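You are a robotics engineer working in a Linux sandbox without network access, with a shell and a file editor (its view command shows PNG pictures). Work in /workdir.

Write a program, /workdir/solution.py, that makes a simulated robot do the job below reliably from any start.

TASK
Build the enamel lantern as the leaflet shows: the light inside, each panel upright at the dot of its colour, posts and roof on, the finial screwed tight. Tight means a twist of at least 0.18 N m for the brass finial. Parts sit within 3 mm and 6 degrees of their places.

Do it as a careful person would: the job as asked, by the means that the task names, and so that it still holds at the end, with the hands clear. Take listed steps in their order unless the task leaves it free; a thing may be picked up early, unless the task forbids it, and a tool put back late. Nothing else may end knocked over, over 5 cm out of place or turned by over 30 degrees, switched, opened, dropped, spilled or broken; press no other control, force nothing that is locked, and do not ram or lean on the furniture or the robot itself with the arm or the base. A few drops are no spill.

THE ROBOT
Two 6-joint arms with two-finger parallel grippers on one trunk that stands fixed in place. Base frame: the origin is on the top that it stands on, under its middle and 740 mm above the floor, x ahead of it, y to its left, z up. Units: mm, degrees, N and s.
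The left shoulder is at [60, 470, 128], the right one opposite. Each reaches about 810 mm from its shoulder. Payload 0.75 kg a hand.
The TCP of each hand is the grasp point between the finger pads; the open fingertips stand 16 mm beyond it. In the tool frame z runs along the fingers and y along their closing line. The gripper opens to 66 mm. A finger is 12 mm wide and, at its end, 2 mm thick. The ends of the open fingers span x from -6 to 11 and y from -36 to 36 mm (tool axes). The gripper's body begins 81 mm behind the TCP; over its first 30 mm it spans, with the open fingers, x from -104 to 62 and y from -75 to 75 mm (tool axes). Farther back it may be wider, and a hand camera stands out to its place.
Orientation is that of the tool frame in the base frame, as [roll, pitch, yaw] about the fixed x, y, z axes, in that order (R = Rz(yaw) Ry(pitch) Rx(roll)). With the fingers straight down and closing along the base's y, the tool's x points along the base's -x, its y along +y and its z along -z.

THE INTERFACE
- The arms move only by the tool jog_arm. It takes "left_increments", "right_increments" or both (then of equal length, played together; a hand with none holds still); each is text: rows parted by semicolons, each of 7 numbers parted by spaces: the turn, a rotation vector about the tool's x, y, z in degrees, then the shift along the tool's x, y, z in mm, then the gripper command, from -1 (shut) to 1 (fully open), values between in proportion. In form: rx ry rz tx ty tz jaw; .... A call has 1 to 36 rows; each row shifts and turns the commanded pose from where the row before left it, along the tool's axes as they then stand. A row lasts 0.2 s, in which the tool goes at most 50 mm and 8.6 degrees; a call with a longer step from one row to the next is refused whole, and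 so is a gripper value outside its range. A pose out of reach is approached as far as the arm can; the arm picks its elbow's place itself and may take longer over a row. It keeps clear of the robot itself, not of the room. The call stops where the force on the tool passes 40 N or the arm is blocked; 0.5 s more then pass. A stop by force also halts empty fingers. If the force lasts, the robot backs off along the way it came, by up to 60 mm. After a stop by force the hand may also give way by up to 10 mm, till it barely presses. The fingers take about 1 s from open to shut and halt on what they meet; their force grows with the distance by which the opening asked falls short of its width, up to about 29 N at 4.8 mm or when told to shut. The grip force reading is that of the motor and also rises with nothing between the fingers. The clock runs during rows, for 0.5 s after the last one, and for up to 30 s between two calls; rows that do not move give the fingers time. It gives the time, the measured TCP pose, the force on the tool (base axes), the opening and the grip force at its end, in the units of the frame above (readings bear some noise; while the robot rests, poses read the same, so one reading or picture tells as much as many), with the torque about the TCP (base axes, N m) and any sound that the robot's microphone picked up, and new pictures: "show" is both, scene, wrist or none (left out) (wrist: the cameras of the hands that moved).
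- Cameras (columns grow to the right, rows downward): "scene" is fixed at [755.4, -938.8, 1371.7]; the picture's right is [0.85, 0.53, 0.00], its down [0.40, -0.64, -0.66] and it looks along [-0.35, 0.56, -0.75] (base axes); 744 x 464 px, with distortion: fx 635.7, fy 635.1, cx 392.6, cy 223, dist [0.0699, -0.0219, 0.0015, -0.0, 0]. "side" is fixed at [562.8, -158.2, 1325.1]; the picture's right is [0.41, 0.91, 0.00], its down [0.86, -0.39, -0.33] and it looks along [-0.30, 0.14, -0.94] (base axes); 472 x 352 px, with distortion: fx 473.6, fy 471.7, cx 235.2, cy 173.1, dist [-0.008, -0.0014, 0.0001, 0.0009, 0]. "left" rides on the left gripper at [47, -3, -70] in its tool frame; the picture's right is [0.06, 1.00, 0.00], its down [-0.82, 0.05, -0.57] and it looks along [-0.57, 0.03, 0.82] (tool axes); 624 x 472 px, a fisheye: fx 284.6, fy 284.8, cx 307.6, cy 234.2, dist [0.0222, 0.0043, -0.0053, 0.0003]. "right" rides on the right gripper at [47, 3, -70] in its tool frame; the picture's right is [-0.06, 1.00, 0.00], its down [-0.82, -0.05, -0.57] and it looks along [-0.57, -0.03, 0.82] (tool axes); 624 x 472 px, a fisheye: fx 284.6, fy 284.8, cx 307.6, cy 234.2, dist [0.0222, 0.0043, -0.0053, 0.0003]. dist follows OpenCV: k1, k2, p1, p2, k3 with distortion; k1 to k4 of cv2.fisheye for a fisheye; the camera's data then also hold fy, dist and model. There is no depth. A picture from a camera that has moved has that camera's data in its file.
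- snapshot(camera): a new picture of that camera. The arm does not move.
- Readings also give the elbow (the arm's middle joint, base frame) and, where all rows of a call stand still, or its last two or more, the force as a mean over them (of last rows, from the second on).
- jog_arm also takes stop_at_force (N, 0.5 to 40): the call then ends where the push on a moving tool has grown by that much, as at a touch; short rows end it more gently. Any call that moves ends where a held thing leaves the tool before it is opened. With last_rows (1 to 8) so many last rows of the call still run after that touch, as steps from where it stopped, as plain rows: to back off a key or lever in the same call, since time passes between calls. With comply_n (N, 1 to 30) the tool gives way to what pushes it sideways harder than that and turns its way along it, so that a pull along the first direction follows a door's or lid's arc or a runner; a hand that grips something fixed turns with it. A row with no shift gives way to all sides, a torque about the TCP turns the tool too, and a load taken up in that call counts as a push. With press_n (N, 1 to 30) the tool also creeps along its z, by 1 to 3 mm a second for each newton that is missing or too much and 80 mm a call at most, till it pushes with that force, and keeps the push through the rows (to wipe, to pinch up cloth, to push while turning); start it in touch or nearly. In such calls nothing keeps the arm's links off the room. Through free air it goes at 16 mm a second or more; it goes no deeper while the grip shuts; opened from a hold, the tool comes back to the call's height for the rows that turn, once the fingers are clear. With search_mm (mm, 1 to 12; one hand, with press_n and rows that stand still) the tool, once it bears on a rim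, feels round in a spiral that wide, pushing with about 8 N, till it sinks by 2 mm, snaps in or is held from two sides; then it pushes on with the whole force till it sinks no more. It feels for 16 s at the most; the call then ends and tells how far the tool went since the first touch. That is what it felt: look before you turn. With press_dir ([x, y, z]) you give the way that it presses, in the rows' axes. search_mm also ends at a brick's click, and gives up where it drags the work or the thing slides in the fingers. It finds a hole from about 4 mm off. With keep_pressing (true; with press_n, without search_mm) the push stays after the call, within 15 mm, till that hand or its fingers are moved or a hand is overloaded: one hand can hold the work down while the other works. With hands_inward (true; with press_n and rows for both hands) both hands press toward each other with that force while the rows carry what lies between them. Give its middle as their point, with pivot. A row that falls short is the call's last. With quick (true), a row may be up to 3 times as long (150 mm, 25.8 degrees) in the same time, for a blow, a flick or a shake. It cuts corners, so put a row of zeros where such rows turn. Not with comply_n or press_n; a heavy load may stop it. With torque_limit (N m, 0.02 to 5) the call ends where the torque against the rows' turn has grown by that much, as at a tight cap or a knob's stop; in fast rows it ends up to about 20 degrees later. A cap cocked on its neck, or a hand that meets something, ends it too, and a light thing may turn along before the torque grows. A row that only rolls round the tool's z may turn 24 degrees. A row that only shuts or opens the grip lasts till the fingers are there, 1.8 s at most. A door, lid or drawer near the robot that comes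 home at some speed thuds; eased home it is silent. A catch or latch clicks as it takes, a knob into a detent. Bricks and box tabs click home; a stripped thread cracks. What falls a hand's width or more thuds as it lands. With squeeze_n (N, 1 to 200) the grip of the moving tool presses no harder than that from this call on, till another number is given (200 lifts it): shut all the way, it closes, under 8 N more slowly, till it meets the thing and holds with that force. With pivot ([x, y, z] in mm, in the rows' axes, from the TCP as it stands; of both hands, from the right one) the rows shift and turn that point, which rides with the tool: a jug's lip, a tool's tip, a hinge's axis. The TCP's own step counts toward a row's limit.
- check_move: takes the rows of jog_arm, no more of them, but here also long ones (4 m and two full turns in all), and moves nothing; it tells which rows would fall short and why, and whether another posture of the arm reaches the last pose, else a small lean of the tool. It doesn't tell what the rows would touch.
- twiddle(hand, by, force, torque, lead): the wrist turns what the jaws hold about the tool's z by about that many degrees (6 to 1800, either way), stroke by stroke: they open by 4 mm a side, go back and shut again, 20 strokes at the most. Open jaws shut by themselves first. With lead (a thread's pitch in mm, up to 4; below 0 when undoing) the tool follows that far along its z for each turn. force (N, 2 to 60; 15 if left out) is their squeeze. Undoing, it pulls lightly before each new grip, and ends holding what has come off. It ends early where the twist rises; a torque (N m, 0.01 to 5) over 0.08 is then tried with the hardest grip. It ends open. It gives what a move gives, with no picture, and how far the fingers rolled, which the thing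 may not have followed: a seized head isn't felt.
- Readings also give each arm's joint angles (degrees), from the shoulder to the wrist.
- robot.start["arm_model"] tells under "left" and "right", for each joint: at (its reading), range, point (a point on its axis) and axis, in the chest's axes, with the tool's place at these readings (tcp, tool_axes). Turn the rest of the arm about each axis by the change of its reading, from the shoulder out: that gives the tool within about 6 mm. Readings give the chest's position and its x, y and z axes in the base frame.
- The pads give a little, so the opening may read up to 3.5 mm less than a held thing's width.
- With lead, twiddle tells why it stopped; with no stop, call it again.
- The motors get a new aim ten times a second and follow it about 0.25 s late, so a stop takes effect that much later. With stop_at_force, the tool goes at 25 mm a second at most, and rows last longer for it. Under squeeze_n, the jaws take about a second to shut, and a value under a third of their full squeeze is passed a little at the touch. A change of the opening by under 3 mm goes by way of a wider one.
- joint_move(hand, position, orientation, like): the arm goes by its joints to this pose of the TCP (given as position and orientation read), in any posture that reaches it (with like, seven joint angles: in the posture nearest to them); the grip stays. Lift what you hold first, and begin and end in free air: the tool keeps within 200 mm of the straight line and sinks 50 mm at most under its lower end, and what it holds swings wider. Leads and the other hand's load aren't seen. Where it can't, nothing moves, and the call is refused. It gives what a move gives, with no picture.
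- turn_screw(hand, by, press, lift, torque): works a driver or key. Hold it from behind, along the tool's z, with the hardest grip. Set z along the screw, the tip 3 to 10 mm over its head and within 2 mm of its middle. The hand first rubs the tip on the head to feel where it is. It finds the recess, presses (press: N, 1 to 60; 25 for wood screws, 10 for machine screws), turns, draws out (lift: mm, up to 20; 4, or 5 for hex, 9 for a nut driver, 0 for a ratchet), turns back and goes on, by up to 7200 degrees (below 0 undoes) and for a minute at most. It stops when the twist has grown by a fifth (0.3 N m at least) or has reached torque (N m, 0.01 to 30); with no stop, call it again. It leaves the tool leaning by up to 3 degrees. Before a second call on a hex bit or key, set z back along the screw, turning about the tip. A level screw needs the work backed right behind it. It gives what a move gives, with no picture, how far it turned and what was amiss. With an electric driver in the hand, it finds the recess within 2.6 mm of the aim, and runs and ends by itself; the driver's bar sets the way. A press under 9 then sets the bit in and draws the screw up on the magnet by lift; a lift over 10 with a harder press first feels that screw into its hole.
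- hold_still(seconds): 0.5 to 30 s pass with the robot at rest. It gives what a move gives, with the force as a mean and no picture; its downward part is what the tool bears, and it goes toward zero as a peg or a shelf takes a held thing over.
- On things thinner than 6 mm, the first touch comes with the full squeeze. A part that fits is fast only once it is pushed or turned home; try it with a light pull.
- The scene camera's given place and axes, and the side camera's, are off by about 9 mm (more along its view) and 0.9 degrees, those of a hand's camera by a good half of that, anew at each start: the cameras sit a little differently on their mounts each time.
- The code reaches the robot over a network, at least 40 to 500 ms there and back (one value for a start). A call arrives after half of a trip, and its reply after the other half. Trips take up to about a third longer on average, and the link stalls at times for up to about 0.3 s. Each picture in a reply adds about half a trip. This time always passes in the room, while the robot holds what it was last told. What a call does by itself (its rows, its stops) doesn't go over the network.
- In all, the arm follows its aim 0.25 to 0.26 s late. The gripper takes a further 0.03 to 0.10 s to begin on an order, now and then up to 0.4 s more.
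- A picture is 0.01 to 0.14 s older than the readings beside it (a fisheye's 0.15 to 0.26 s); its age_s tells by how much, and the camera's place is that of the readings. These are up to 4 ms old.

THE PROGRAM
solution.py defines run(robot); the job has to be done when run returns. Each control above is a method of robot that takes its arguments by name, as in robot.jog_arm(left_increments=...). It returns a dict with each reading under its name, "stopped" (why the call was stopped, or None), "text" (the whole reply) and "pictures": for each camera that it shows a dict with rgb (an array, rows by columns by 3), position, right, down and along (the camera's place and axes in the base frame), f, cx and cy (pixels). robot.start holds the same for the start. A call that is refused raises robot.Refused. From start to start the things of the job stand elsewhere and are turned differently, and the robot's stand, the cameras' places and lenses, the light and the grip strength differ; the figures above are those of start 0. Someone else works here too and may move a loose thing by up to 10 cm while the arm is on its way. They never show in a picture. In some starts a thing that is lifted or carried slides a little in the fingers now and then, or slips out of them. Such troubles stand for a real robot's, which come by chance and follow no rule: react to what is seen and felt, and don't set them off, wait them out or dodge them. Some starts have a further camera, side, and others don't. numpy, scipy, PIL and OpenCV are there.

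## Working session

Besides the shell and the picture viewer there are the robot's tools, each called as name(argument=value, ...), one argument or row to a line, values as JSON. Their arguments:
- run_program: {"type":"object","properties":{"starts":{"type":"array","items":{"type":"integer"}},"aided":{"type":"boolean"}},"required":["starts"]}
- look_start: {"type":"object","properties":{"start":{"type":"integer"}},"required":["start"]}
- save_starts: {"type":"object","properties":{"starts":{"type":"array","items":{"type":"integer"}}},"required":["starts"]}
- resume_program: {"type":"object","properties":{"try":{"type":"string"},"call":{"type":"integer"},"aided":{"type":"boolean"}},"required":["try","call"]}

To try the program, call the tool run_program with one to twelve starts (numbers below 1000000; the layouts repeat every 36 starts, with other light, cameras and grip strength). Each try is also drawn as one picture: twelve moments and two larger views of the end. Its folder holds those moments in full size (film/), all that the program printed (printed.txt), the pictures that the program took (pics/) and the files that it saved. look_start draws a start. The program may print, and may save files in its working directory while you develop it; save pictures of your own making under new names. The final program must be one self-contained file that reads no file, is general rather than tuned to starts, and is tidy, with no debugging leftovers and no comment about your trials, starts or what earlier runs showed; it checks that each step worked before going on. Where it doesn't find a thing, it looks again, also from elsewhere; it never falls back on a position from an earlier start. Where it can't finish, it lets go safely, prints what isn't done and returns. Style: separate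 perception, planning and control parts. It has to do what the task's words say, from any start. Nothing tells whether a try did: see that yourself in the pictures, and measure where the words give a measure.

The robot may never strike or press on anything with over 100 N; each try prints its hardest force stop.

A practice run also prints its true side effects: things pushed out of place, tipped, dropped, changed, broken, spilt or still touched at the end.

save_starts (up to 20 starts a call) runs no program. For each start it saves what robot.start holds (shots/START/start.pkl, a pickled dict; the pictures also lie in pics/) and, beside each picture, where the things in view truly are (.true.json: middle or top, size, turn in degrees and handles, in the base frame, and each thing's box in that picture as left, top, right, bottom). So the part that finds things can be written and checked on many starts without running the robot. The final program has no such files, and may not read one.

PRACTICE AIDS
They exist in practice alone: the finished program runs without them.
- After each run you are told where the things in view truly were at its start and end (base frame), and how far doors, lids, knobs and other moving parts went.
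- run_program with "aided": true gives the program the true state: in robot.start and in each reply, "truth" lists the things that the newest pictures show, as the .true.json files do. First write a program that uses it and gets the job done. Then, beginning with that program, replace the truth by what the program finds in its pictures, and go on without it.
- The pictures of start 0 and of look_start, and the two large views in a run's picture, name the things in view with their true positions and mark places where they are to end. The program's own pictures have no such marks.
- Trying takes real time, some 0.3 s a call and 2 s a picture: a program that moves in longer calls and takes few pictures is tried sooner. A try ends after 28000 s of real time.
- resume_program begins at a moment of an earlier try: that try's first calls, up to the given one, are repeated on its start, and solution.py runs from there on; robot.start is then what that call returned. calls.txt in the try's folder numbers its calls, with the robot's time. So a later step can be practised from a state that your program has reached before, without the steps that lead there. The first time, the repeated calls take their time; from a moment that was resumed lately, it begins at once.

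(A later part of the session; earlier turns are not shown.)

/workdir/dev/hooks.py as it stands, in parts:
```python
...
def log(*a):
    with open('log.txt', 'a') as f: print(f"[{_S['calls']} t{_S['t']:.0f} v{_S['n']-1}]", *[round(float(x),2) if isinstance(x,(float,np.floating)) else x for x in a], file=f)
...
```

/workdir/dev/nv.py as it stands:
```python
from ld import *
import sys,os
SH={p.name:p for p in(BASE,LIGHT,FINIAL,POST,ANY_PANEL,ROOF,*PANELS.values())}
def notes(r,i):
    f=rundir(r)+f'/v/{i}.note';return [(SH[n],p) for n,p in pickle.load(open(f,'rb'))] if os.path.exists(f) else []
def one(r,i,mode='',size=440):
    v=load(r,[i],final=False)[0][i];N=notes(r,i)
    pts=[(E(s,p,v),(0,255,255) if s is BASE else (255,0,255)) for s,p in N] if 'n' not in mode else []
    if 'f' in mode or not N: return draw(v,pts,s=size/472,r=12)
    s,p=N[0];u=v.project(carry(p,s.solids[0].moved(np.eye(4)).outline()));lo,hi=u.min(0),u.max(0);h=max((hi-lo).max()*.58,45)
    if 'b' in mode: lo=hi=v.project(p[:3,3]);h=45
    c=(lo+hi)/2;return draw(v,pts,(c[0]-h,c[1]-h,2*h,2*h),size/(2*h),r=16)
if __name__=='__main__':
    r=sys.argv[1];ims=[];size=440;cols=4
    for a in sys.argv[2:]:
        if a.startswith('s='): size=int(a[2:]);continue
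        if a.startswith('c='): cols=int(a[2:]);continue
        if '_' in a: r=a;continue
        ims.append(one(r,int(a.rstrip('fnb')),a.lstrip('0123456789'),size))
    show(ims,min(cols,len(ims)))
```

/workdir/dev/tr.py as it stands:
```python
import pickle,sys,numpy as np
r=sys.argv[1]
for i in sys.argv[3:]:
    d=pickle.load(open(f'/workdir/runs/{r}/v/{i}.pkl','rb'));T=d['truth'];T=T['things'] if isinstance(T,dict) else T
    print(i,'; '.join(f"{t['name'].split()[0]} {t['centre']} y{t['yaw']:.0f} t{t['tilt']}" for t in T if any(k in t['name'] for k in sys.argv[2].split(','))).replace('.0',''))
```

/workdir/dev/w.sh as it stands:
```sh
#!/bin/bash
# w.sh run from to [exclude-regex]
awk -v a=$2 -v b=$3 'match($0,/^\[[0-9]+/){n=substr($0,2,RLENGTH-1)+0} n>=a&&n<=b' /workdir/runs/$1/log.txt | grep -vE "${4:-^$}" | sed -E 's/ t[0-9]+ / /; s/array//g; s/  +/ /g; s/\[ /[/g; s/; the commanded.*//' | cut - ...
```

run_program(
  starts=[144,145,146,147,148,149,150,151,152,153,154,155],
  aided=true,
)

```text
start 144: the program ran to its end; ended at 782 s after 192 calls; force stops 0; side effects: lantern panel1 on the floor; picture: runs/038_start144/film.png
truly, at the start (base frame, mm): lantern base middle [252.0, 6.0, 94.0], turned -56.0 degrees; blue crane panel middle [200.0, -280.0, 67.0], turned 90.0 degrees; teal pine panel middle [125.0, -190.0, 67.0], turned 90.0 degrees; yellow blossom panel middle [50.0, -280.0, 67.0], turned 90.0 degrees; blue crane panel middle [50.0, -190.0, 67.0], turned 90.0 degrees; teal pine panel middle [200.0, -190.0, 67.0], turned 90.0 degrees; yellow blossom panel middle [125.0, -280.0, 67.0], turned 90.0 degrees; red lantern post middle [95.0, 195.0, 63.0], turned 90.0 degrees; red lantern post middle [95.0, 255.0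, 63.0], turned 90.0 degrees; red lantern post middle [95.0, 315.0, 63.0], turned 90.0 degrees; red lantern post middle [40.0, 195.0, 63.0], turned 90.0 degrees; red lantern post middle [40.0, 255.0, 63.0], turned 90.0 degrees; red lantern post middle [40.0, 315.0, 63.0], turned 90.0 degrees; cream ring light middle [326.0, -335.0, 23.0], turned 49.0 degrees; green lantern roof middle [238.0, 249.0, 34.0], turned -3.0 degrees; brass finial middle [344.0, -213.0, 20.0], turned -120.0 degrees
truly, at the end (base frame, mm): lantern base middle [252.0, 6.0, 94.0], turned -56.0 degrees; blue crane panel middle [195.0, 33.0, 75.0], turned -116.0 degrees; teal pine panel middle [1057.0, -459.0, -737.0], turned -141.0 degrees; yellow blossom panel middle [257.0, -51.0, 75.0], turned 4.0 degrees; blue crane panel middle [303.0, -20.0, 75.0], turned 64.0 degrees; teal pine panel middle [299.0, 39.0, 75.0], turned 124.0 degrees; yellow blossom panel middle [249.0, 57.0, 75.0], turned 4.0 degrees; red lantern post middle [95.0, 195.0, 63.0], turned 90.0 degrees; red lantern post middle [95.0, 255.0, 63.0], turned 90.0 degrees; red lantern post middle [95.0, 315.0, 63.0], turned 90.0 degrees; red lantern post middle [40.0, 195.0, 63.0], turned 90.0 degrees; red lantern post middle [40.0, 255.0, 63.0], turned 90.0 degrees; red lantern post middle [40.0, 315.0, 63.0], turned 90.0 degrees; cream ring light middle [253.0, 7.0, 37.0], turned -78.0 degrees; green lantern roof middle [238.0, 249.0, 34.0], turned -3.0 degrees; brass finial middle [345.0, -216.0, 20.0], turned -123.0 degrees
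Trying again: a teal panel is gone from the lantern.
Trying again: the teal panel is not where it was.
Trying again: the left arm is held back.
Trying again: the teal panel cannot be brought to its place from where it is.
The lantern is not finished: the teal panel cannot be brought to its place from where it is.  Not done: fitting a teal panel, fitting a post, fitting a post, fitting a post, fitting a post, fitting a post, fitting a post, fitting a roof, fitting a finial, tightening the finial.

start 145: the program ran to its end; ended at 1332 s after 357 calls; force stops 0; side effects: none; picture: runs/038_start145/film.png
truly, at the start (base frame, mm): lantern base middle [225.0, 24.0, 94.0], turned -98.0 degrees; blue crane panel middle [200.0, -280.0, 67.0], turned 90.0 degrees; teal pine panel middle [125.0, -190.0, 67.0], turned 90.0 degrees; yellow blossom panel middle [50.0, -280.0, 67.0], turned 90.0 degrees; blue crane panel middle [50.0, -190.0, 67.0], turned 90.0 degrees; teal pine panel middle [200.0, -190.0, 67.0], turned 90.0 degrees; yellow blossom panel middle [125.0, -280.0, 67.0], turned 90.0 degrees; red lantern post middle [95.0, 195.0, 63.0], turned 90.0 degrees; red lantern post middle [95.0, 255.0, 63.0], turned 90.0 degrees; red lantern post middle [95.0, 315.0, 63.0], turned 90.0 degrees; red lantern post middle [40.0, 195.0, 63.0], turned 90.0 degrees; red lantern post middle [40.0, 255.0, 63.0], turned 90.0 degrees; red lantern post middle [40.0, 315.0, 63.0], turned 90.0 degrees; cream ring light middle [312.0, -346.0, 23.0], turned -167.0 degrees; green lantern roof middle [240.0, 300.0, 34.0], turned 18.0 degrees; brass finial middle [344.0, -209.0, 13.0], turned -92.0 degrees
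truly, at the end (base frame, mm): lantern base middle [225.0, 23.0, 94.0], turned -98.0 degrees; teal pine panel middle [168.0, 31.0, 75.0], turned -98.0 degrees; yellow blossom panel middle [190.0, -22.0, 75.0], turned -38.0 degrees; blue crane panel middle [247.0, -30.0, 75.0], turned 22.0 degrees; teal pine panel middle [282.0, 16.0, 75.0], turned 82.0 degrees; yellow blossom panel middle [260.0, 69.0, 75.0], turned -38.0 degrees; red lantern post middle [216.0, -42.0, 83.0], turned 83.0 degrees; red lantern post middle [164.0, -1.0, 82.0], turned 7.0 degrees; red lantern post middle [173.0, 64.0, 83.0], turned 154.0 degrees; red lantern post middle [277.0, -18.0, 83.0], turned 142.0 degrees; red lantern post middle [287.0, 47.0, 83.0], turned -116.0 degrees; red lantern post middle [235.0, 89.0, 83.0], turned -57.0 degrees; cream ring light middle [225.0, 23.0, 37.0], turned 67.0 degrees; green lantern roof middle [226.0, 23.0, 151.0], turned 22.0 degrees; brass finial middle [225.0, 23.0, 194.0], turned 118.0 degrees; post peg board middle [160.0, 255.0, 13.0], turned 90.0 degrees
The lantern is built; its finial took a twist of 0.33 N m.

start 146: the program ran to its end; ended at 1428 s after 405 calls; force stops 0; side effects: none; picture: runs/038_start146/film.png
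truly, at the start (base frame, mm): lantern base middle [244.0, 22.0, 94.0], turned 83.0 degrees; blue crane panel middle [200.0, -280.0, 67.0], turned 90.0 degrees; teal pine panel middle [125.0, -190.0, 67.0], turned 90.0 degrees; yellow blossom panel middle [50.0, -280.0, 67.0], turned 90.0 degrees; blue crane panel middle [50.0, -190.0, 67.0], turned 90.0 degrees; teal pine panel middle [200.0, -190.0, 67.0], turned 90.0 degrees; yellow blossom panel middle [125.0, -280.0, 67.0], turned 90.0 degrees; red lantern post middle [95.0, 195.0, 63.0], turned 90.0 degrees; red lantern post middle [95.0, 255.0, 63.0], turned 90.0 degrees; red lantern post middle [95.0, 315.0, 63.0], turned 90.0 degrees; red lantern post middle [40.0, 195.0, 63.0], turned 90.0 degrees; red lantern post middle [40.0, 255.0, 63.0], turned 90.0 degrees; red lantern post middle [40.0, 315.0, 63.0], turned 90.0 degrees; cream ring light middle [274.0, -264.0, 29.0], turned -89.0 degrees; green lantern roof middle [220.0, 255.0, 34.0], turned 90.0 degrees; brass finial middle [281.0, -159.0, 30.0], turned 138.0 degrees
truly, at the end (base frame, mm): lantern base middle [244.0, 22.0, 94.0], turned 83.0 degrees; blue crane panel middle [222.0, 74.0, 75.0], turned 23.0 degrees; teal pine panel middle [187.0, 28.0, 75.0], turned -97.0 degrees; yellow blossom panel middle [210.0, -25.0, 75.0], turned 143.0 degrees; blue crane panel middle [267.0, -31.0, 75.0], turned 23.0 degrees; teal pine panel middle [300.0, 14.0, 75.0], turned 83.0 degrees; yellow blossom panel middle [278.0, 68.0, 75.0], turned 144.0 degrees; red lantern post middle [297.0, -19.0, 83.0], turned -19.0 degrees; red lantern post middle [183.0, -4.0, 83.0], turned -155.0 degrees; red lantern post middle [192.0, 62.0, 83.0], turned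 175.0 degrees; red lantern post middle [236.0, -44.0, 83.0], turned -100.0 degrees; red lantern post middle [305.0, 47.0, 83.0], turned -142.0 degrees; red lantern post middle [253.0, 87.0, 83.0], turned -55.0 degrees; cream ring light middle [244.0, 21.0, 37.0], turned -126.0 degrees; green lantern roof middle [243.0, 21.0, 151.0], turned -98.0 degrees; brass finial middle [244.0, 22.0, 194.0], turned -109.0 degrees
The lantern is built; its finial took a twist of 0.23 N m.

start 147: the program ran to its end; ended at 1491 s after 394 calls; force stops 0; side effects: none; picture: runs/038_start147/film.png
truly, at the start (base frame, mm): lantern base middle [216.0, 5.0, 94.0], turned -80.0 degrees; blue crane panel middle [200.0, -280.0, 67.0], turned 90.0 degrees; teal pine panel middle [125.0, -190.0, 67.0], turned 90.0 degrees; yellow blossom panel middle [50.0, -280.0, 67.0], turned 90.0 degrees; blue crane panel middle [50.0, -190.0, 67.0], turned 90.0 degrees; teal pine panel middle [200.0, -190.0, 67.0], turned 90.0 degrees; yellow blossom panel middle [125.0, -280.0, 67.0], turned 90.0 degrees; red lantern post middle [95.0, 195.0, 63.0], turned 90.0 degrees; red lantern post middle [95.0, 255.0, 63.0], turned 90.0 degrees; red lantern post middle [95.0, 315.0, 63.0], turned 90.0 degrees; red lantern post middle [40.0, 195.0, 63.0], turned 90.0 degrees; red lantern post middle [40.0, 255.0, 63.0], turned 90.0 degrees; red lantern post middle [40.0, 315.0, 63.0], turned 90.0 degrees; cream ring light middle [324.0, -261.0, 25.0], turned -4.0 degrees; green lantern roof middle [254.0, 250.0, 34.0], turned -174.0 degrees; brass finial middle [310.0, -105.0, 12.0], turned 124.0 degrees
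truly, at the end (base frame, mm): lantern base middle [216.0, 4.0, 94.0], turned -81.0 degrees; blue crane panel middle [180.0, 48.0, 75.0], turned -140.0 degrees; teal pine panel middle [160.0, -6.0, 75.0], turned -81.0 degrees; yellow blossom panel middle [195.0, -50.0, 75.0], turned -21.0 degrees; blue crane panel middle [253.0, -40.0, 75.0], turned 38.0 degrees; teal pine panel middle [273.0, 13.0, 75.0], turned 99.0 degrees; yellow blossom panel middle [237.0, 57.0, 75.0], turned 160.0 degrees; red lantern post middle [278.0, -20.0, 83.0], turned -20.0 degrees; red lantern post middle [165.0, -38.0, 83.0], turned -140.0 degrees; red lantern post middle [154.0, 27.0, 82.0], turned -170.0 degrees; red lantern post middle [226.0, -61.0, 83.0], turned -110.0 degrees; red lantern post middle [268.0, 46.0, 83.0], turned -96.0 degrees; red lantern post middle [206.0, 69.0, 83.0], turned -126.0 degrees; green lantern roof middle [216.0, 3.0, 151.0], turned -81.0 degrees; brass finial middle [216.0, 4.0, 194.0], turned -18.0 degrees; post peg board middle [160.0, 255.0, 13.0], turned 90.0 degrees
The lantern is built; its finial took a twist of 0.30 N m.

start 148: the program ran to its end; ended at 1547 s after 348 calls; force stops 0; side effects: none; picture: runs/038_start148/film.png
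truly, at the start (base frame, mm): lantern base middle [278.0, -9.0, 94.0], turned 65.0 degrees; blue crane panel middle [200.0, -280.0, 67.0], turned 90.0 degrees; teal pine panel middle [125.0, -190.0, 67.0], turned 90.0 degrees; yellow blossom panel middle [50.0, -280.0, 67.0], turned 90.0 degrees; blue crane panel middle [50.0, -190.0, 67.0], turned 90.0 degrees; teal pine panel middle [200.0, -190.0, 67.0], turned 90.0 degrees; yellow blossom panel middle [125.0, -280.0, 67.0], turned 90.0 degrees; red lantern post middle [95.0, 195.0, 63.0], turned 90.0 degrees; red lantern post middle [95.0, 255.0, 63.0], turned 90.0 degrees; red lantern post middle [95.0, 315.0, 63.0], turned 90.0 degrees; red lantern post middle [40.0, 195.0, 63.0], turned 90.0 degrees; red lantern post middle [40.0, 255.0, 63.0], turned 90.0 degrees; red lantern post middle [40.0, 315.0, 63.0], turned 90.0 degrees; cream ring light middle [296.0, -363.0, 19.0], turned -105.0 degrees; green lantern roof middle [261.0, 280.0, 34.0], turned -5.0 degrees; brass finial middle [296.0, -162.0, 30.0], turned -134.0 degrees
truly, at the end (base frame, mm): lantern base middle [278.0, -9.0, 94.0], turned 65.0 degrees; blue crane panel middle [274.0, 48.0, 75.0], turned -175.0 degrees; teal pine panel middle [226.0, 14.0, 75.0], turned -114.0 degrees; yellow blossom panel middle [232.0, -43.0, 75.0], turned -55.0 degrees; blue crane panel middle [283.0, -66.0, 75.0], turned 4.0 degrees; teal pine panel middle [330.0, -34.0, 75.0], turned 65.0 degrees; yellow blossom panel middle [325.0, 24.0, 75.0], turned -54.0 degrees; red lantern post middle [344.0, -3.0, 82.0], turned 3.0 degrees; red lantern post middle [251.0, -69.0, 83.0], turned 21.0 degrees; red lantern post middle [212.0, -15.0, 83.0], turned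 -160.0 degrees; red lantern post middle [316.0, -63.0, 83.0], turned 140.0 degrees; red lantern post middle [306.0, 51.0, 83.0], turned -100.0 degrees; red lantern post middle [240.0, 45.0, 83.0], turned -10.0 degrees; cream ring light middle [279.0, -10.0, 37.0], turned 43.0 degrees; green lantern roof middle [279.0, -8.0, 151.0], turned 125.0 degrees; brass finial middle [278.0, -9.0, 194.0], turned 48.0 degrees
The lantern is built; its finial took a twist of 0.30 N m.

start 149: the program ran to its end; ended at 590 s after 137 calls; force stops 0; side effects: none; picture: runs/038_start149/film.png
truly, at the start (base frame, mm): lantern base middle [174.0, -13.0, 94.0], turned 87.0 degrees; blue crane panel middle [203.0, -279.0, 67.0], turned 90.0 degrees; teal pine panel middle [128.0, -189.0, 67.0], turned 90.0 degrees; yellow blossom panel middle [53.0, -280.0, 67.0], turned 90.0 degrees; blue crane panel middle [53.0, -190.0, 67.0], turned 90.0 degrees; teal pine panel middle [203.0, -189.0, 67.0], turned 90.0 degrees; yellow blossom panel middle [128.0, -279.0, 67.0], turned 90.0 degrees; red lantern post middle [95.0, 195.0, 63.0], turned 90.0 degrees; red lantern post middle [95.0, 255.0, 63.0], turned 90.0 degrees; red lantern post middle [95.0, 315.0, 63.0], turned 90.0 degrees; red lantern post middle [40.0, 195.0, 63.0], turned 90.0 degrees; red lantern post middle [40.0, 255.0, 63.0], turned 90.0 degrees; red lantern post middle [40.0, 315.0, 63.0], turned 90.0 degrees; cream ring light middle [304.0, -334.0, 25.0], turned -173.0 degrees; green lantern roof middle [204.0, 224.0, 34.0], turned 87.0 degrees; brass finial middle [339.0, -132.0, 13.0], turned 116.0 degrees
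truly, at the end (base frame, mm): lantern base middle [174.0, -13.0, 94.0], turned 87.0 degrees; blue crane panel middle [94.0, 76.0, 3.0], turned -72.0 degrees; teal pine panel middle [117.0, -11.0, 75.0], turned 87.0 degrees; yellow blossom panel middle [53.0, -280.0, 67.0], turned 90.0 degrees; blue crane panel middle [146.0, 44.0, 75.0], turned -153.0 degrees; teal pine panel middle [231.0, -17.0, 75.0], turned 87.0 degrees; yellow blossom panel middle [209.0, 39.0, 75.0], turned 147.0 degrees; red lantern post middle [95.0, 195.0, 63.0], turned 90.0 degrees; red lantern post middle [95.0, 255.0, 63.0], turned 90.0 degrees; red lantern post middle [95.0, 315.0, 63.0], turned 90.0 degrees; red lantern post middle [40.0, 195.0, 63.0], turned 90.0 degrees; red lantern post middle [40.0, 255.0, 63.0], turned 90.0 degrees; red lantern post middle [40.0, 315.0, 63.0], turned 90.0 degrees; cream ring light middle [175.0, -13.0, 37.0], turned 85.0 degrees; green lantern roof middle [204.0, 224.0, 34.0], turned 87.0 degrees; brass finial middle [339.0, -132.0, 13.0], turned 116.0 degrees
Trying again: the right arm stopped in row 26 (right hand): the held thing left the tool; the commanded pose is now the measured one.
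Trying again: the blue panel cannot be brought to its place from where it is.
Trying again: the blue panel cannot be brought to its place from where it is.
Trying again: the blue panel cannot be brought to its place from where it is.
Trying again: the blue panel cannot be brought to its place from where it is.
The lantern is not finished: the blue panel cannot be brought to its place from where it is.  Not done: fitting a blue panel, fitting a yellow panel, fitting a post, fitting a post, fitting a post, fitting a post, fitting a post, fitting a post, fitting a roof, fitting a finial, tightening the finial.

start 150: the program ran to its end; ended at 1368 s after 360 calls; force stops 0; side effects: none; picture: runs/038_start150/film.png
truly, at the start (base frame, mm): lantern base middle [222.0, 13.0, 94.0], turned -10.0 degrees; blue crane panel middle [200.0, -280.0, 67.0], turned 90.0 degrees; teal pine panel middle [125.0, -190.0, 67.0], turned 90.0 degrees; yellow blossom panel middle [50.0, -280.0, 67.0], turned 90.0 degrees; blue crane panel middle [50.0, -190.0, 67.0], turned 90.0 degrees; teal pine panel middle [200.0, -190.0, 67.0], turned 90.0 degrees; yellow blossom panel middle [125.0, -280.0, 67.0], turned 90.0 degrees; red lantern post middle [95.0, 195.0, 63.0], turned 90.0 degrees; red lantern post middle [95.0, 255.0, 63.0], turned 90.0 degrees; red lantern post middle [95.0, 315.0, 63.0], turned 90.0 degrees; red lantern post middle [40.0, 195.0, 63.0], turned 90.0 degrees; red lantern post middle [40.0, 255.0, 63.0], turned 90.0 degrees; red lantern post middle [40.0, 315.0, 63.0], turned 90.0 degrees; cream ring light middle [246.0, -259.0, 29.0], turned 144.0 degrees; green lantern roof middle [220.0, 255.0, 34.0], turned 90.0 degrees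; brass finial middle [327.0, -126.0, 20.0], turned 134.0 degrees
truly, at the end (base frame, mm): lantern base middle [222.0, 12.0, 94.0], turned -10.0 degrees; blue crane panel middle [276.0, 31.0, 75.0], turned 110.0 degrees; teal pine panel middle [212.0, -44.0, 75.0], turned 170.0 degrees; yellow blossom panel middle [266.0, -25.0, 75.0], turned 51.0 degrees; blue crane panel middle [169.0, -8.0, 75.0], turned -70.0 degrees; teal pine panel middle [233.0, 68.0, 75.0], turned 170.0 degrees; yellow blossom panel middle [179.0, 49.0, 75.0], turned -130.0 degrees; red lantern post middle [245.0, -49.0, 83.0], turned -40.0 degrees; red lantern post middle [180.0, -39.0, 83.0], turned 35.0 degrees; red lantern post middle [157.0, 24.0, 83.0], turned -175.0 degrees; red lantern post middle [288.0, 1.0, 83.0], turned 171.0 degrees; red lantern post middle [264.0, 63.0, 83.0], turned -115.0 degrees; red lantern post middle [200.0, 74.0, 82.0], turned -115.0 degrees; cream ring light middle [222.0, 12.0, 37.0], turned 72.0 degrees; green lantern roof middle [222.0, 11.0, 151.0], turned -130.0 degrees; brass finial middle [222.0, 12.0, 194.0], turned 131.0 degrees
The lantern is built; its finial took a twist of 0.29 N m.

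start 151: the program ran to its end; ended at 1617 s after 447 calls; force stops 0; side effects: none; picture: runs/038_start151/film.png
truly, at the start (base frame, mm): lantern base middle [177.0, 24.0, 94.0], turned 100.0 degrees; blue crane panel middle [200.0, -280.0, 67.0], turned 90.0 degrees; teal pine panel middle [125.0, -190.0, 67.0], turned 90.0 degrees; yellow blossom panel middle [50.0, -280.0, 67.0], turned 90.0 degrees; blue crane panel middle [50.0, -190.0, 67.0], turned 90.0 degrees; teal pine panel middle [200.0, -190.0, 67.0], turned 90.0 degrees; yellow blossom panel middle [125.0, -280.0, 67.0], turned 90.0 degrees; red lantern post middle [95.0, 195.0, 63.0], turned 90.0 degrees; red lantern post middle [95.0, 255.0, 63.0], turned 90.0 degrees; red lantern post middle [95.0, 315.0, 63.0], turned 90.0 degrees; red lantern post middle [40.0, 195.0, 63.0], turned 90.0 degrees; red lantern post middle [40.0, 255.0, 63.0], turned 90.0 degrees; red lantern post middle [40.0, 315.0, 63.0], turned 90.0 degrees; cream ring light middle [321.0, -279.0, 25.0], turned 58.0 degrees; green lantern roof middle [243.0, 284.0, 34.0], turned 149.0 degrees; brass finial middle [273.0, -116.0, 13.0], turned -4.0 degrees
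truly, at the end (base frame, mm): lantern base middle [176.0, 25.0, 94.0], turned 99.0 degrees; blue crane panel middle [140.0, 69.0, 75.0], turned -141.0 degrees; teal pine panel middle [120.0, 15.0, 75.0], turned 99.0 degrees; yellow blossom panel middle [156.0, -29.0, 75.0], turned 159.0 degrees; blue crane panel middle [213.0, -19.0, 75.0], turned 39.0 degrees; teal pine panel middle [232.0, 34.0, 75.0], turned 99.0 degrees; yellow blossom panel middle [196.0, 79.0, 75.0], turned 159.0 degrees; red lantern post middle [238.0, 2.0, 82.0], turned -20.0 degrees; red lantern post middle [126.0, -16.0, 82.0], turned -140.0 degrees; red lantern post middle [115.0, 48.0, 83.0], turned -170.0 degrees; red lantern post middle [187.0, -40.0, 83.0], turned -83.0 degrees; red lantern post middle [227.0, 67.0, 82.0], turned -126.0 degrees; red lantern post middle [166.0, 90.0, 83.0], turned -35.0 degrees; cream ring light middle [177.0, 25.0, 37.0], turned 86.0 degrees; green lantern roof middle [176.0, 26.0, 151.0], turned 159.0 degrees; brass finial middle [176.0, 25.0, 194.0], turned 28.0 degrees
The lantern is built; its finial took a twist of 0.33 N m.

start 152: the program ran to its end; ended at 1290 s after 337 calls; force stops 0; side effects: none; picture: runs/038_start152/film.png
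truly, at the start (base frame, mm): lantern base middle [172.0, 2.0, 94.0], turned 99.0 degrees; blue crane panel middle [208.0, -274.0, 67.0], turned 87.0 degrees; teal pine panel middle [138.0, -180.0, 67.0], turned 87.0 degrees; yellow blossom panel middle [58.0, -266.0, 67.0], turned 87.0 degrees; blue crane panel middle [63.0, -176.0, 67.0], turned 87.0 degrees; teal pine panel middle [213.0, -184.0, 67.0], turned 87.0 degrees; yellow blossom panel middle [133.0, -270.0, 67.0], turned 87.0 degrees; red lantern post middle [95.0, 195.0, 63.0], turned 90.0 degrees; red lantern post middle [95.0, 255.0, 63.0], turned 90.0 degrees; red lantern post middle [95.0, 315.0, 63.0], turned 90.0 degrees; red lantern post middle [40.0, 195.0, 63.0], turned 90.0 degrees; red lantern post middle [40.0, 255.0, 63.0], turned 90.0 degrees; red lantern post middle [40.0, 315.0, 63.0], turned 90.0 degrees; cream ring light middle [240.0, -357.0, 19.0], turned -2.0 degrees; green lantern roof middle [220.0, 255.0, 34.0], turned 90.0 degrees; brass finial middle [255.0, -157.0, 30.0], turned 82.0 degrees
truly, at the end (base frame, mm): lantern base middle [172.0, 2.0, 94.0], turned 98.0 degrees; blue crane panel middle [137.0, 47.0, 75.0], turned -142.0 degrees; teal pine panel middle [115.0, -5.0, 75.0], turned 98.0 degrees; yellow blossom panel middle [151.0, -51.0, 75.0], turned -22.0 degrees; blue crane panel middle [207.0, -42.0, 75.0], turned 38.0 degrees; teal pine panel middle [229.0, 11.0, 75.0], turned 98.0 degrees; yellow blossom panel middle [192.0, 55.0, 75.0], turned 159.0 degrees; red lantern post middle [181.0, -63.0, 83.0], turned 69.0 degrees; red lantern post middle [120.0, -38.0, 83.0], turned -157.0 degrees; red lantern post middle [111.0, 26.0, 83.0], turned -154.0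 degrees; red lantern post middle [233.0, -22.0, 83.0], turned 158.0 degrees; red lantern post middle [223.0, 43.0, 83.0], turned -127.0 degrees; red lantern post middle [162.0, 67.0, 83.0], turned -127.0 degrees; cream ring light middle [172.0, 3.0, 37.0], turned -31.0 degrees; green lantern roof middle [171.0, 3.0, 151.0], turned -142.0 degrees; brass finial middle [172.0, 2.0, 194.0], turned 89.0 degrees
The lantern is built; its finial took a twist of 0.27 N m.

start 153: the program ran to its end; ended at 1693 s after 432 calls; force stops 0; side effects: none; picture: runs/038_start153/film.png
truly, at the start (base frame, mm): lantern base middle [265.0, 29.0, 94.0], turned 90.0 degrees; blue crane panel middle [200.0, -280.0, 67.0], turned 90.0 degrees; teal pine panel middle [125.0, -190.0, 67.0], turned 90.0 degrees; yellow blossom panel middle [50.0, -280.0, 67.0], turned 90.0 degrees; blue crane panel middle [50.0, -190.0, 67.0], turned 90.0 degrees; teal pine panel middle [200.0, -190.0, 67.0], turned 90.0 degrees; yellow blossom panel middle [125.0, -280.0, 67.0], turned 90.0 degrees; red lantern post middle [95.0, 195.0, 63.0], turned 90.0 degrees; red lantern post middle [95.0, 255.0, 63.0], turned 90.0 degrees; red lantern post middle [95.0, 315.0, 63.0], turned 90.0 degrees; red lantern post middle [40.0, 195.0, 63.0], turned 90.0 degrees; red lantern post middle [40.0, 255.0, 63.0], turned 90.0 degrees; red lantern post middle [40.0, 315.0, 63.0], turned 90.0 degrees; cream ring light middle [252.0, -299.0, 29.0], turned 37.0 degrees; green lantern roof middle [220.0, 255.0, 34.0], turned 90.0 degrees; brass finial middle [262.0, -114.0, 20.0], turned -180.0 degrees
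truly, at the end (base frame, mm): lantern base middle [266.0, 29.0, 94.0], turned 89.0 degrees; blue crane panel middle [238.0, 79.0, 75.0], turned 29.0 degrees; teal pine panel middle [209.0, 30.0, 75.0], turned -91.0 degrees; blue crane panel middle [294.0, -21.0, 75.0], turned 29.0 degrees; teal pine panel middle [323.0, 28.0, 75.0], turned -90.0 degrees; yellow blossom panel middle [295.0, 78.0, 75.0], turned 149.0 degrees; red lantern post middle [323.0, -5.0, 82.0], turned 104.0 degrees; red lantern post middle [208.0, -4.0, 83.0], turned -138.0 degrees; red lantern post middle [209.0, 63.0, 82.0], turned -163.0 degrees; red lantern post middle [265.0, -37.0, 83.0], turned -93.0 degrees; red lantern post middle [324.0, 61.0, 83.0], turned -109.0 degrees; red lantern post middle [267.0, 95.0, 83.0], turned -49.0 degrees; cream ring light middle [266.0, 29.0, 37.0], turned -117.0 degrees; green lantern roof middle [267.0, 29.0, 151.0], turned -92.0 degrees; brass finial middle [266.0, 29.0, 194.0], turned 59.0 degrees; post peg board middle [160.0, 255.0, 13.0], turned 90.0 degrees
Trying again: the left arm stopped in row 8 (left hand): the held thing left the tool; the commanded pose is now the measured one.
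The lantern is built; its finial took a twist of 0.29 N m.

start 154: the program ran to its end; ended at 1610 s after 397 calls; force stops 0; side effects: none; picture: runs/038_start154/film.png
truly, at the start (base frame, mm): lantern base middle [176.0, 14.0, 94.0], turned 76.0 degrees; blue crane panel middle [200.0, -280.0, 67.0], turned 90.0 degrees; teal pine panel middle [125.0, -190.0, 67.0], turned 90.0 degrees; yellow blossom panel middle [50.0, -280.0, 67.0], turned 90.0 degrees; blue crane panel middle [50.0, -190.0, 67.0], turned 90.0 degrees; teal pine panel middle [200.0, -190.0, 67.0], turned 90.0 degrees; yellow blossom panel middle [125.0, -280.0, 67.0], turned 90.0 degrees; red lantern post middle [95.0, 195.0, 63.0], turned 90.0 degrees; red lantern post middle [95.0, 255.0, 63.0], turned 90.0 degrees; red lantern post middle [95.0, 315.0, 63.0], turned 90.0 degrees; red lantern post middle [40.0, 195.0, 63.0], turned 90.0 degrees; red lantern post middle [40.0, 255.0, 63.0], turned 90.0 degrees; red lantern post middle [40.0, 315.0, 63.0], turned 90.0 degrees; cream ring light middle [300.0, -343.0, 24.0], turned -146.0 degrees; green lantern roof middle [240.0, 278.0, 34.0], turned 131.0 degrees; brass finial middle [346.0, -147.0, 20.0], turned 85.0 degrees
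truly, at the end (base frame, mm): lantern base middle [176.0, 14.0, 94.0], turned 76.0 degrees; blue crane panel middle [160.0, 68.0, 75.0], turned -164.0 degrees; teal pine panel middle [121.0, 27.0, 75.0], turned -104.0 degrees; yellow blossom panel middle [137.0, -28.0, 75.0], turned -44.0 degrees; blue crane panel middle [193.0, -41.0, 75.0], turned 16.0 degrees; teal pine panel middle [232.0, -1.0, 75.0], turned 76.0 degrees; yellow blossom panel middle [216.0, 55.0, 75.0], turned -44.0 degrees; red lantern post middle [160.0, -50.0, 82.0], turned 76.0 degrees; red lantern post middle [113.0, -4.0, 83.0], turned -14.0 degrees; red lantern post middle [129.0, 60.0, 82.0], turned 152.0 degrees; red lantern post middle [223.0, -32.0, 82.0], turned 136.0 degrees; red lantern post middle [239.0, 32.0, 82.0], turned -149.0 degrees; red lantern post middle [192.0, 78.0, 83.0], turned -59.0 degrees; cream ring light middle [176.0, 13.0, 37.0], turned 91.0 degrees; green lantern roof middle [176.0, 13.0, 151.0], turned 76.0 degrees; brass finial middle [176.0, 14.0, 194.0], turned 69.0 degrees
The lantern is built; its finial took a twist of 0.42 N m.

start 155: the program ran to its end; ended at 1328 s after 367 calls; force stops 0; side effects: none; picture: runs/038_start155/film.png
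truly, at the start (base frame, mm): lantern base middle [223.0, -21.0, 94.0], turned 89.0 degrees; blue crane panel middle [200.0, -280.0, 67.0], turned 90.0 degrees; teal pine panel middle [125.0, -190.0, 67.0], turned 90.0 degrees; yellow blossom panel middle [50.0, -280.0, 67.0], turned 90.0 degrees; blue crane panel middle [50.0, -190.0, 67.0], turned 90.0 degrees; teal pine panel middle [200.0, -190.0, 67.0], turned 90.0 degrees; yellow blossom panel middle [125.0, -280.0, 67.0], turned 90.0 degrees; red lantern post middle [95.0, 195.0, 63.0], turned 90.0 degrees; red lantern post middle [95.0, 255.0, 63.0], turned 90.0 degrees; red lantern post middle [95.0, 315.0, 63.0], turned 90.0 degrees; red lantern post middle [40.0, 195.0, 63.0], turned 90.0 degrees; red lantern post middle [40.0, 255.0, 63.0], turned 90.0 degrees; red lantern post middle [40.0, 315.0, 63.0], turned 90.0 degrees; cream ring light middle [329.0, -293.0, 23.0], turned -121.0 degrees; green lantern roof middle [238.0, 259.0, 34.0], turned 162.0 degrees; brass finial middle [342.0, -199.0, 20.0], turned -15.0 degrees
truly, at the end (base frame, mm): lantern base middle [223.0, -21.0, 94.0], turned 88.0 degrees; blue crane panel middle [195.0, 29.0, 75.0], turned -152.0 degrees; teal pine panel middle [166.0, -20.0, 75.0], turned -92.0 degrees; yellow blossom panel middle [192.0, -70.0, 75.0], turned -32.0 degrees; blue crane panel middle [249.0, -72.0, 75.0], turned 29.0 degrees; teal pine panel middle [279.0, -23.0, 75.0], turned 88.0 degrees; yellow blossom panel middle [253.0, 28.0, 75.0], turned 149.0 degrees; red lantern post middle [279.0, -55.0, 82.0], turned -18.0 degrees; red lantern post middle [165.0, -53.0, 83.0], turned -152.0 degrees; red lantern post middle [167.0, 13.0, 82.0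], turned 178.0 degrees; red lantern post middle [221.0, -87.0, 83.0], turned -122.0 degrees; red lantern post middle [281.0, 10.0, 83.0], turned -137.0 degrees; red lantern post middle [225.0, 45.0, 83.0], turned -47.0 degrees; cream ring light middle [223.0, -20.0, 37.0], turned -104.0 degrees; green lantern roof middle [222.0, -21.0, 151.0], turned -91.0 degrees; brass finial middle [223.0, -21.0, 194.0], turned -46.0 degrees
Trying again: the right arm stopped in row 11 (right hand): the held thing left the tool; the commanded pose is now the measured one.
The lantern is built; its finial took a twist of 0.31 N m.
```

```bash
cd /workdir/dev; python3 sm.py 038_start144 038_start149 | cut -c1-260 | sed -E 's/ b[0-9.]+\/[0-9]+$//'
```

```text
== 038_start144
34 v30 ligh .76/1.2 R49 (-0.8,2.1) (0.1,-0.2) T163 (0.5,0.9) H1.7 R0.70/0.94
46 v36 yell .63/1.0 R8 (1.3,-1.5) (0.8,1.8) (-0.1,0.1) T3 (-0.1,0.7) H-2.2 R0.08/0.94
58 v43 blue .48/.70 R8 (-11.1,-1.8) (3.9,-0.8) (-1.7,-0.3) (0.5,-0.5) T5 (-0.6,0.6) H-0.4 R0.68/0.74
71 v51 teal .75/.81 R11 (0.9,0.7) (0.7,0.5) T4 (-0.6,-0.7) H3.2 R0.55/0.77
82 v57 teal .41/.71 R8 (-4.8,0.9) (2.6,-1.2) (-2.5,-1.2) (-2.3,-0.7) (-2.3,0.4) (-1.9,-1.1) T9 (7.4,0.5) (-1.5,-0.1) (-2.2,-0.9) (-2.2,-2.0) (-2.2,-2.7) T4 (0.6,-1.5) H1.1 R0.28/0.66
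104 v72 blue .57/.69 R8 (-1.8,2.3) (-2.5,0.1) (1.8,-0.9) (-2.2,0.6) (1.1,0.0) T4 (0.2,-0.8) H-0.6 R0.61/0.80
118 v81 yell .71/1.0 R8 (0.4,-1.0) (-0.4,-1.9) (-0.7,-1.1) (0.1,0.9) T4 (-0.5,0.8) H1.4 R0.56/1.04
 [132 v91 leans 0 7 7 1 -3 -0] !!132 v91 a teal panel is gone from the lantern
140 v97 teal .67/.91 <staging right [ 260.1  -123.87    3.  ] 90.0>151 v100 teal .70/.91 <staging right [ 270. -180.    0.] 45.0>162 v103 teal .15/.08 !!162 v103 the teal panel is not where it was
185 v124 teal .29/.58 !!186 v124 the left arm is held back
 !!189 v126 the teal panel cannot be brought to its place from where it is
 !!191 v128 the teal panel cannot be brought to its place from where it is
 <END real 727 cpu 73>
== 038_start149
34 v30 ligh .76/1.0 R50 (-0.7,4.5) (0.1,0.7) T163 (-0.9,0.8) H0.6 R0.71/0.80
46 v36 yell .67/.84 R0 (3.8,-1.9) (0.8,3.5) (-1.5,-2.2) (1.7,0.1) (-2.1,0.5) (1.6,-0.4) T4 (-0.7,-0.6) H1.4 R0.80/0.93
61 v46 blue .70/.77 R1 <STOPPED stopped in row 26 (right hand): the held> !!65 v47 the right arm stopped in row 26 (right hand): the held thing left the tool; the commanded pose is now the measured one
90 v68 blue .70/.77 R0 (-2.3,-5.1) (1.3,2.8) (0.6,0.6) T3 (-0.2,-0.7) H0.5 R0.69/0.80
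102 v75 teal .43/.62 R8 (3.3,1.7) (-1.2,0.4) (-1.4,-0.0) (-1.5,0.0) (1.6,0.6) (-1.0,-0.3) T5 (1.0,-0.0) H1.5 R0.52/0.74
117 v85 teal .73/.75 R11 (1.6,-2.2) (-1.7,-0.9) (0.4,-0.1) T3 (-1.1,0.8) H-0.4 R0.65/0.56
 !!127 v91 the blue panel cannot be brought to its place from where it is
 !!130 v93 the blue panel cannot be brought to its place from where it is
 !!132 v95 the blue panel cannot be brought to its place from where it is
 !!134 v97 the blue panel cannot be brought to its place from where it is
 !!136 v99 the blue panel cannot be brought to its place from where it is
 <END real 559 cpu 54>
```

```bash
cd /workdir/dev; ./w.sh 038_start144 82 104 'base|LEANS' 130 | head -42; for v in 62 63 64 68 69 70 71 72 73; do python3 tr.py 038_start144 teal $v; done;  python3 nv.py 038_start144 63f 69f 70f 71f s=400 c=4
```

```text
[82 v57] pick teal panel 0.41 0.71 [-0.04 0.31 -0.1 -0.15 -0.11 -0.08]
[83 v57] at grasp [0. -0.09 0.53 -0.65 -1.16 -0.93]
[85 v58] held 45.0 0.65 0.66 [-9.94 0.93 113.6 ] [0.64 -0.08 -0.54]
[85 v58] insert teal panel right [75.99 18.38 84.27 -9.98 71.39 -136.02] 8.2
[86 v59] held 45.0 0.63 0.79 [-9.6 0.58 114.12] [-0.36 0.29 -0.46]
[86 v59] seen [-4.83 0.87 35.66]
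[87 v60] held 45.0 0.53 0.52 [-9.78 0.6 114.23] [0.01 -0.07 -0.13]
[87 v60] seen [2.58 -1.22 14.12]
[88 v61] held 45.0 0.59 0.72 [-8.14 -0.63 114.53] [-0.66 0.89 -0.07]
[88 v61] seen [-2.5 -1.22 15.95]
[89 v62] held 45.0 0.55 0.64 [-7.18 -1.64 114.56] [-0.56 0.46 0.09]
[89 v62] seen [-2.3 -0.66 14.73]
[90 v63] held 45.0 0.53 0.5 [-5.05 -1.05 114.97] [0.35 1.15 -0.16]
[90 v63] seen [-2.3 0.36 15. ]
[91 v64] held 45.0 0.43 0.45 [-2.65 -1.69 116.44] [-0.19 1.57 -1.24]
[91 v64] seen [-1.92 -1.12 13.42]
[92 v64] tried [-4.87 -2.03 8.88] [1.1, 3.5, 11.4]
[94 v65] held 45.0 0.41 0.4 [-10.53 -1.05 114.16] [0.14 -4.57 1.75]
[94 v65] seen [7.4 0.51 16.99]
[95 v66] held 45.0 0.53 0.56 [-9.55 -2.49 119.51] [-0.77 1.01 -5.16]
[95 v66] seen [-1.53 -0.1 9.4 ]
[96 v67] held 45.0 0.45 0.51 [-6.74 -3.21 119.88] [-0.35 1.5 -0.02]
[96 v67] seen [-2.23 -0.86 14.46]
[97 v68] held 45.0 0.44 0.35 [-5.03 -4.71 120.14] [-0.79 0.92 -0.13]
[97 v68] seen [-2.19 -1.97 15.82]
[98 v69] held 45.0 0.37 0.47 [-2.76 -7.47 120.35] [-1.45 1.19 -0.13]
[98 v69] seen [-2.17 -2.74 14.63]
[99 v69] tried [-0.57 -4.2 4.32] [1.0, 0.5, 2.0]
[100 v70] held 45.0 0.24 0.3 [-0.92 -8.17 119.71] [-0.48 0.82 0.71]
[100 v70] seen [0.59 -1.48 1.08]
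[100 v70] home [0.59 -1.48 1.08] [-2.6, -9.2, -2.0] 0.31
[102 v71] RELEASED 0.28 0.66 [2.48 -6.31 0.24 -2.22 0.14 -6.82]
[102 v71] MARK
[104 v72] pick blue panel 0.57 0.69 [-0.1 -1.47 -0.56 3.38 -0.34 0.09]
62 teal [205, -27, 92] y-56 t1; teal [300, 37, 75] y124 t0
63 teal [204, -27, 92] y-56 t2; teal [300, 37, 75] y124 t0
64 teal [202, -28, 92] y-56 t3; teal [300, 37, 75] y124 t0
68 teal [203, -28, 93] y-55 t4; teal [300, 37, 75] y124 t0
69 teal [202, -30, 92] y-55 t5; teal [300, 37, 75] y124 t0
70 teal [200, -32, 78] y-54 t7; teal [300, 37, 75] y124 t0
71 teal [145, -62, 13] y-55 t80; teal [300, 38, 75] y124 t0
72 teal [145, -62, 13] y-55 t80; teal [300, 38, 75] y124 t0
73 teal [145, -62, 13] y-55 t80; teal [300, 38, 75] y124 t0
```

View /workdir/pics/m.png

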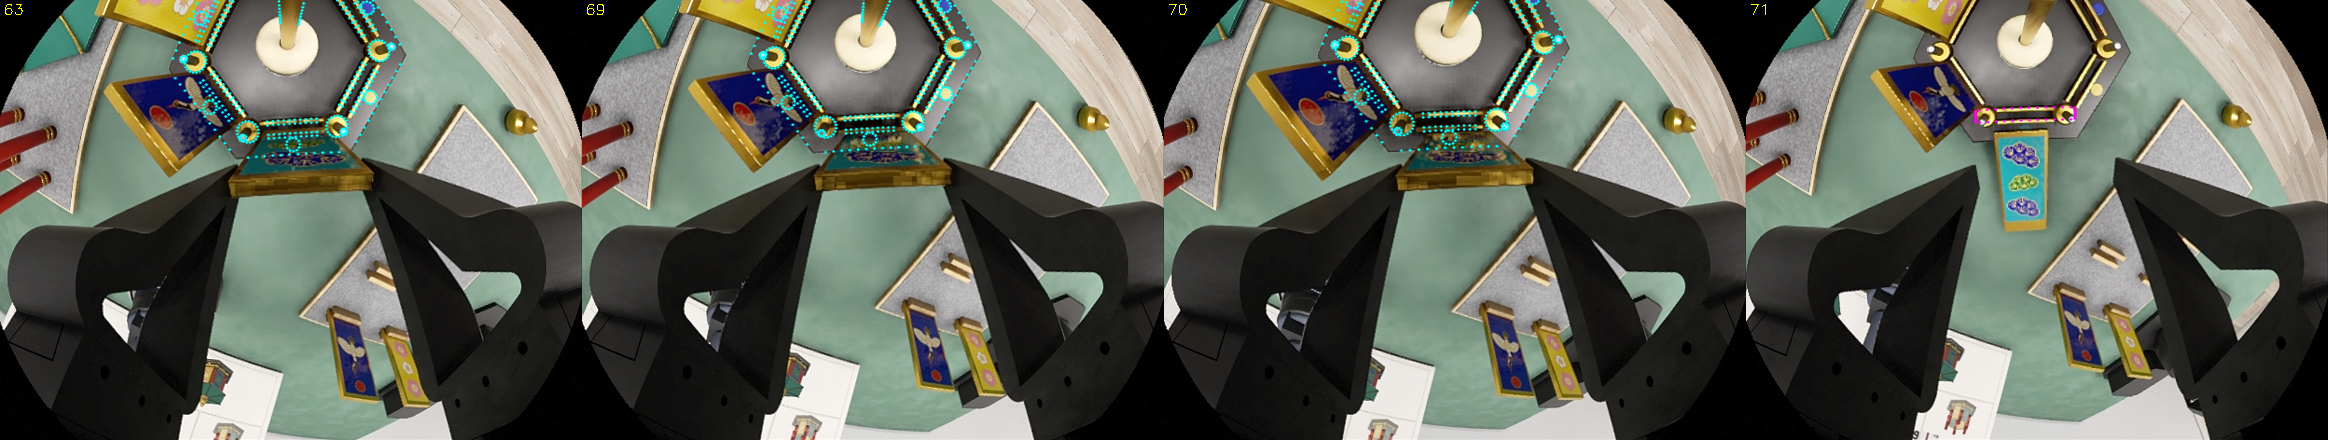

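```bash
cd /workdir/dev; cat > t96.py <<'E'
import glob,re,sys,numpy as np,collections
np.set_printoptions(precision=2,suppress=True,linewidth=200)
def nums(s): return [float(x) for x in re.findall(r'-?\d+\.?\d*',s)]
def cases(globs,kind):
    out=[]
    for d in sorted(sum((glob.glob('/workdir/runs/'+g) for g in globs),[])):
        cur=None;mk=None;held=None
        for l in open(d+'/log.txt'):
            m=re.match(r'\[(\d+) t(\d+) v(-?\d+)\] +(\S+) ?(.*)',l)
            if not m: continue
            c,t,v,k,rest=m.groups();v=int(v)
            if k=='MARK': mk=int(c);cur=None
            if k=='held': n=nums(rest);held=dict(v=v,held=np.array(n[3:6]),sc=n[1:3],tw=n[6:9])
            if k=='insert' and kind in rest: cur=dict(run=d,mark=mk,name=rest.split()[0],lean=nums(rest)[-1],steps=[held]);out.append(cur)
            if cur is None: continue
            if k=='seen': cur['steps'].append(dict(held,seen=np.array(nums(rest))))
            if k=='tried': cur['steps'][-1]['tried']=np.array(nums(rest)[:3])
            if k=='home': cur['steps'][-1]['home']=True
            if k in('RELEASED','MISHAP'): cur['end']=(k,rest);cur=None
    return [c for c in out if len(c['steps'])>2]
if __name__=='__main__':
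    C=cases(['03[1678]*'],sys.argv[1]);G=collections.defaultdict(list)
    for c in C:
        S=c['steps'];tr=[k for k,s in enumerate(S) if 'tried' in s]
        if not tr: continue
        d0=S[1]['held']-S[0]['held'];d=S[tr[0]]['held']-S[1]['held']
        lean=round(c['lean']);lean=0 if lean<4 else 8 if lean<9.5 else 10 if lean<13 else lean//5*5
        G[(c['name'],lean)].append(np.r_[d0,d,len(tr)>1,tr[0]-1,S[1]['sc'],S[tr[0]]['sc']])
        if norm(d[:2])>2.2 if (norm:=np.linalg.norm) else 0: print(c['run'][-12:],S[1]['v'],c['name'],lean,d0,d,'tries',len(tr),S[1]['sc'],S[tr[0]]['sc'])
    for k in sorted(G):
        a=np.array(G[k]);print(k,len(a),'lift->way0',a[:,:3].mean(0),a[:,:3].std(0),'way0->hover',a[:,3:6].mean(0),a[:,3:6].std(0),'retry',a[:,6].sum(),'runs',a[:,7].mean().round(1))
E
python3 t96.py panel
```

```text
/031_start77 106 yellow 10 [ 0.32 -0.05 -0.38] [ 2.52 -0.38  9.35] tries 1 [0.84, 0.81] [0.85, 0.84]
036_start115 84 blue 45 [ 0.04  0.1  -0.31] [-4.1   1.15  4.67] tries 4 [0.25, 0.76] [0.19, 0.79]
036_start115 101 teal 45 [ 0.22  0.13 -0.05] [-3.99  1.22  4.57] tries 5 [0.28, 0.78] [0.21, 0.74]
036_start122 84 teal 8 [ 2.74 -0.39  1.14] [-2.88  0.28 -0.99] tries 1 [0.5, 0.59] [0.51, 0.59]
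036_start125 53 teal 8 [0.11 0.   0.12] [2.6  0.08 0.55] tries 1 [0.75, 0.64] [0.65, 0.71]
037_start135 57 teal 8 [-0.68  0.29 -0.2 ] [3.27 2.15 0.73] tries 1 [0.66, 0.78] [0.63, 0.64]
037_start137 69 teal 8 [2.81 0.37 1.29] [-2.9  -0.05 -0.5 ] tries 1 [0.59, 0.78] [0.57, 0.62]
038_start144 59 teal 8 [ 0.34 -0.35  0.52] [ 6.95 -2.27  2.32] tries 2 [0.63, 0.79] [0.43, 0.45]
038_start145 68 blue 8 [ 2.56 -0.89  1.18] [-2.67  1.21 -0.47] tries 1 [0.62, 0.78] [0.73, 0.78]
038_start148 52 teal 8 [0.03 0.03 0.12] [3.9  1.98 0.61] tries 1 [0.59, 0.72] [0.51, 0.69]
038_start153 38 yellow 20 [-0.2  -0.17 -0.1 ] [-3.01 -0.91  1.11] tries 8 [0.68, 0.96] [0.43, 0.93]
('blue', 0) 24 lift->way0 [0.67 0.14 0.05] [0.69 0.11 0.46] way0->hover [-0.3  -0.06 -0.12] [0.49 0.1  0.21] retry 3.0 runs 2.8
('blue', 8) 50 lift->way0 [0.47 0.   1.03] [1.12 0.37 1.24] way0->hover [0.03 0.1  0.25] [0.74 0.33 0.9 ] retry 0.0 runs 3.3
('blue', 10) 10 lift->way0 [ 0.67 -0.04  0.12] [0.58 0.12 0.89] way0->hover [-0.21 -0.06  0.39] [0.65 0.23 1.15] retry 0.0 runs 3.0
('blue', 15) 6 lift->way0 [ 0.67 -0.03  0.44] [0.99 0.61 0.36] way0->hover [ 0.55 -0.37  0.24] [0.94 0.46 0.28] retry 0.0 runs 3.8
('blue', 45) 1 lift->way0 [ 0.04  0.1  -0.31] [0. 0. 0.] way0->hover [-4.1   1.15  4.67] [0. 0. 0.] retry 1.0 runs 2.0
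('teal', 0) 16 lift->way0 [0.13 0.05 0.2 ] [0.24 0.18 0.85] way0->hover [-0.07  0.   -0.02] [0.18 0.08 0.13] retry 1.0 runs 2.1
('teal', 8) 41 lift->way0 [ 0.31 -0.01  0.27] [0.83 0.3  0.55] way0->hover [0.15 0.08 0.24] [1.63 0.63 1.04] retry 5.0 runs 3.3
('teal', 10) 31 lift->way0 [ 0.38 -0.01 -0.23] [0.41 0.09 0.19] way0->hover [-0.11 -0.01 -0.05] [0.42 0.08 0.06] retry 1.0 runs 2.3
('teal', 15) 1 lift->way0 [0.83 0.29 0.53] [0. 0. 0.] way0->hover [-0.29  0.09 -0.32] [0. 0. 0.] retry 0.0 runs 3.0
('teal', 20) 1 lift->way0 [11.12 -0.35  4.36] [0. 0. 0.] way0->hover [1.41 0.15 0.58] [0. 0. 0.] retry 0.0 runs 5.0
('teal', 45) 1 lift->way0 [ 0.22  0.13 -0.05] [0. 0. 0.] way0->hover [-3.99  1.22  4.57] [0. 0. 0.] retry 1.0 runs 4.0
('teal', 55) 2 lift->way0 [0.02 0.07 0.17] [0.3  0.06 0.23] way0->hover [ 0.28  0.01 -0.3 ] [0.06 0.02 0.01] retry 2.0 runs 4.0
('yellow', 0) 17 lift->way0 [0.09 0.08 0.42] [0.57 0.29 1.66] way0->hover [ 0.07 -0.01  0.33] [0.64 0.27 1.41] retry 0.0 runs 2.7
('yellow', 8) 24 lift->way0 [-0.41  0.09  0.95] [0.5  0.23 1.94] way0->hover [0.14 0.06 0.67] [0.59 0.28 1.67] retry 1.0 runs 2.7
('yellow', 10) 42 lift->way0 [ 0.56  0.04 -0.13] [0.9  0.13 1.12] way0->hover [ 0.01 -0.03  0.41] [0.76 0.26 1.76] retry 1.0 runs 2.8
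('yellow', 15) 4 lift->way0 [-0.38  0.25 -0.57] [0.14 0.2  0.21] way0->hover [ 0.02 -0.1   0.12] [0.11 0.18 0.35] retry 0.0 runs 2.2
('yellow', 20) 4 lift->way0 [1.98 0.48 2.03] [3.   0.98 3.79] way0->hover [-1.38 -0.24  0.53] [1.05 0.46 0.34] retry 1.0 runs 2.5
('yellow', 25) 1 lift->way0 [-3.05  0.93  2.11] [0. 0. 0.] way0->hover [0.04 0.04 0.36] [0. 0. 0.] retry 1.0 runs 5.0
```

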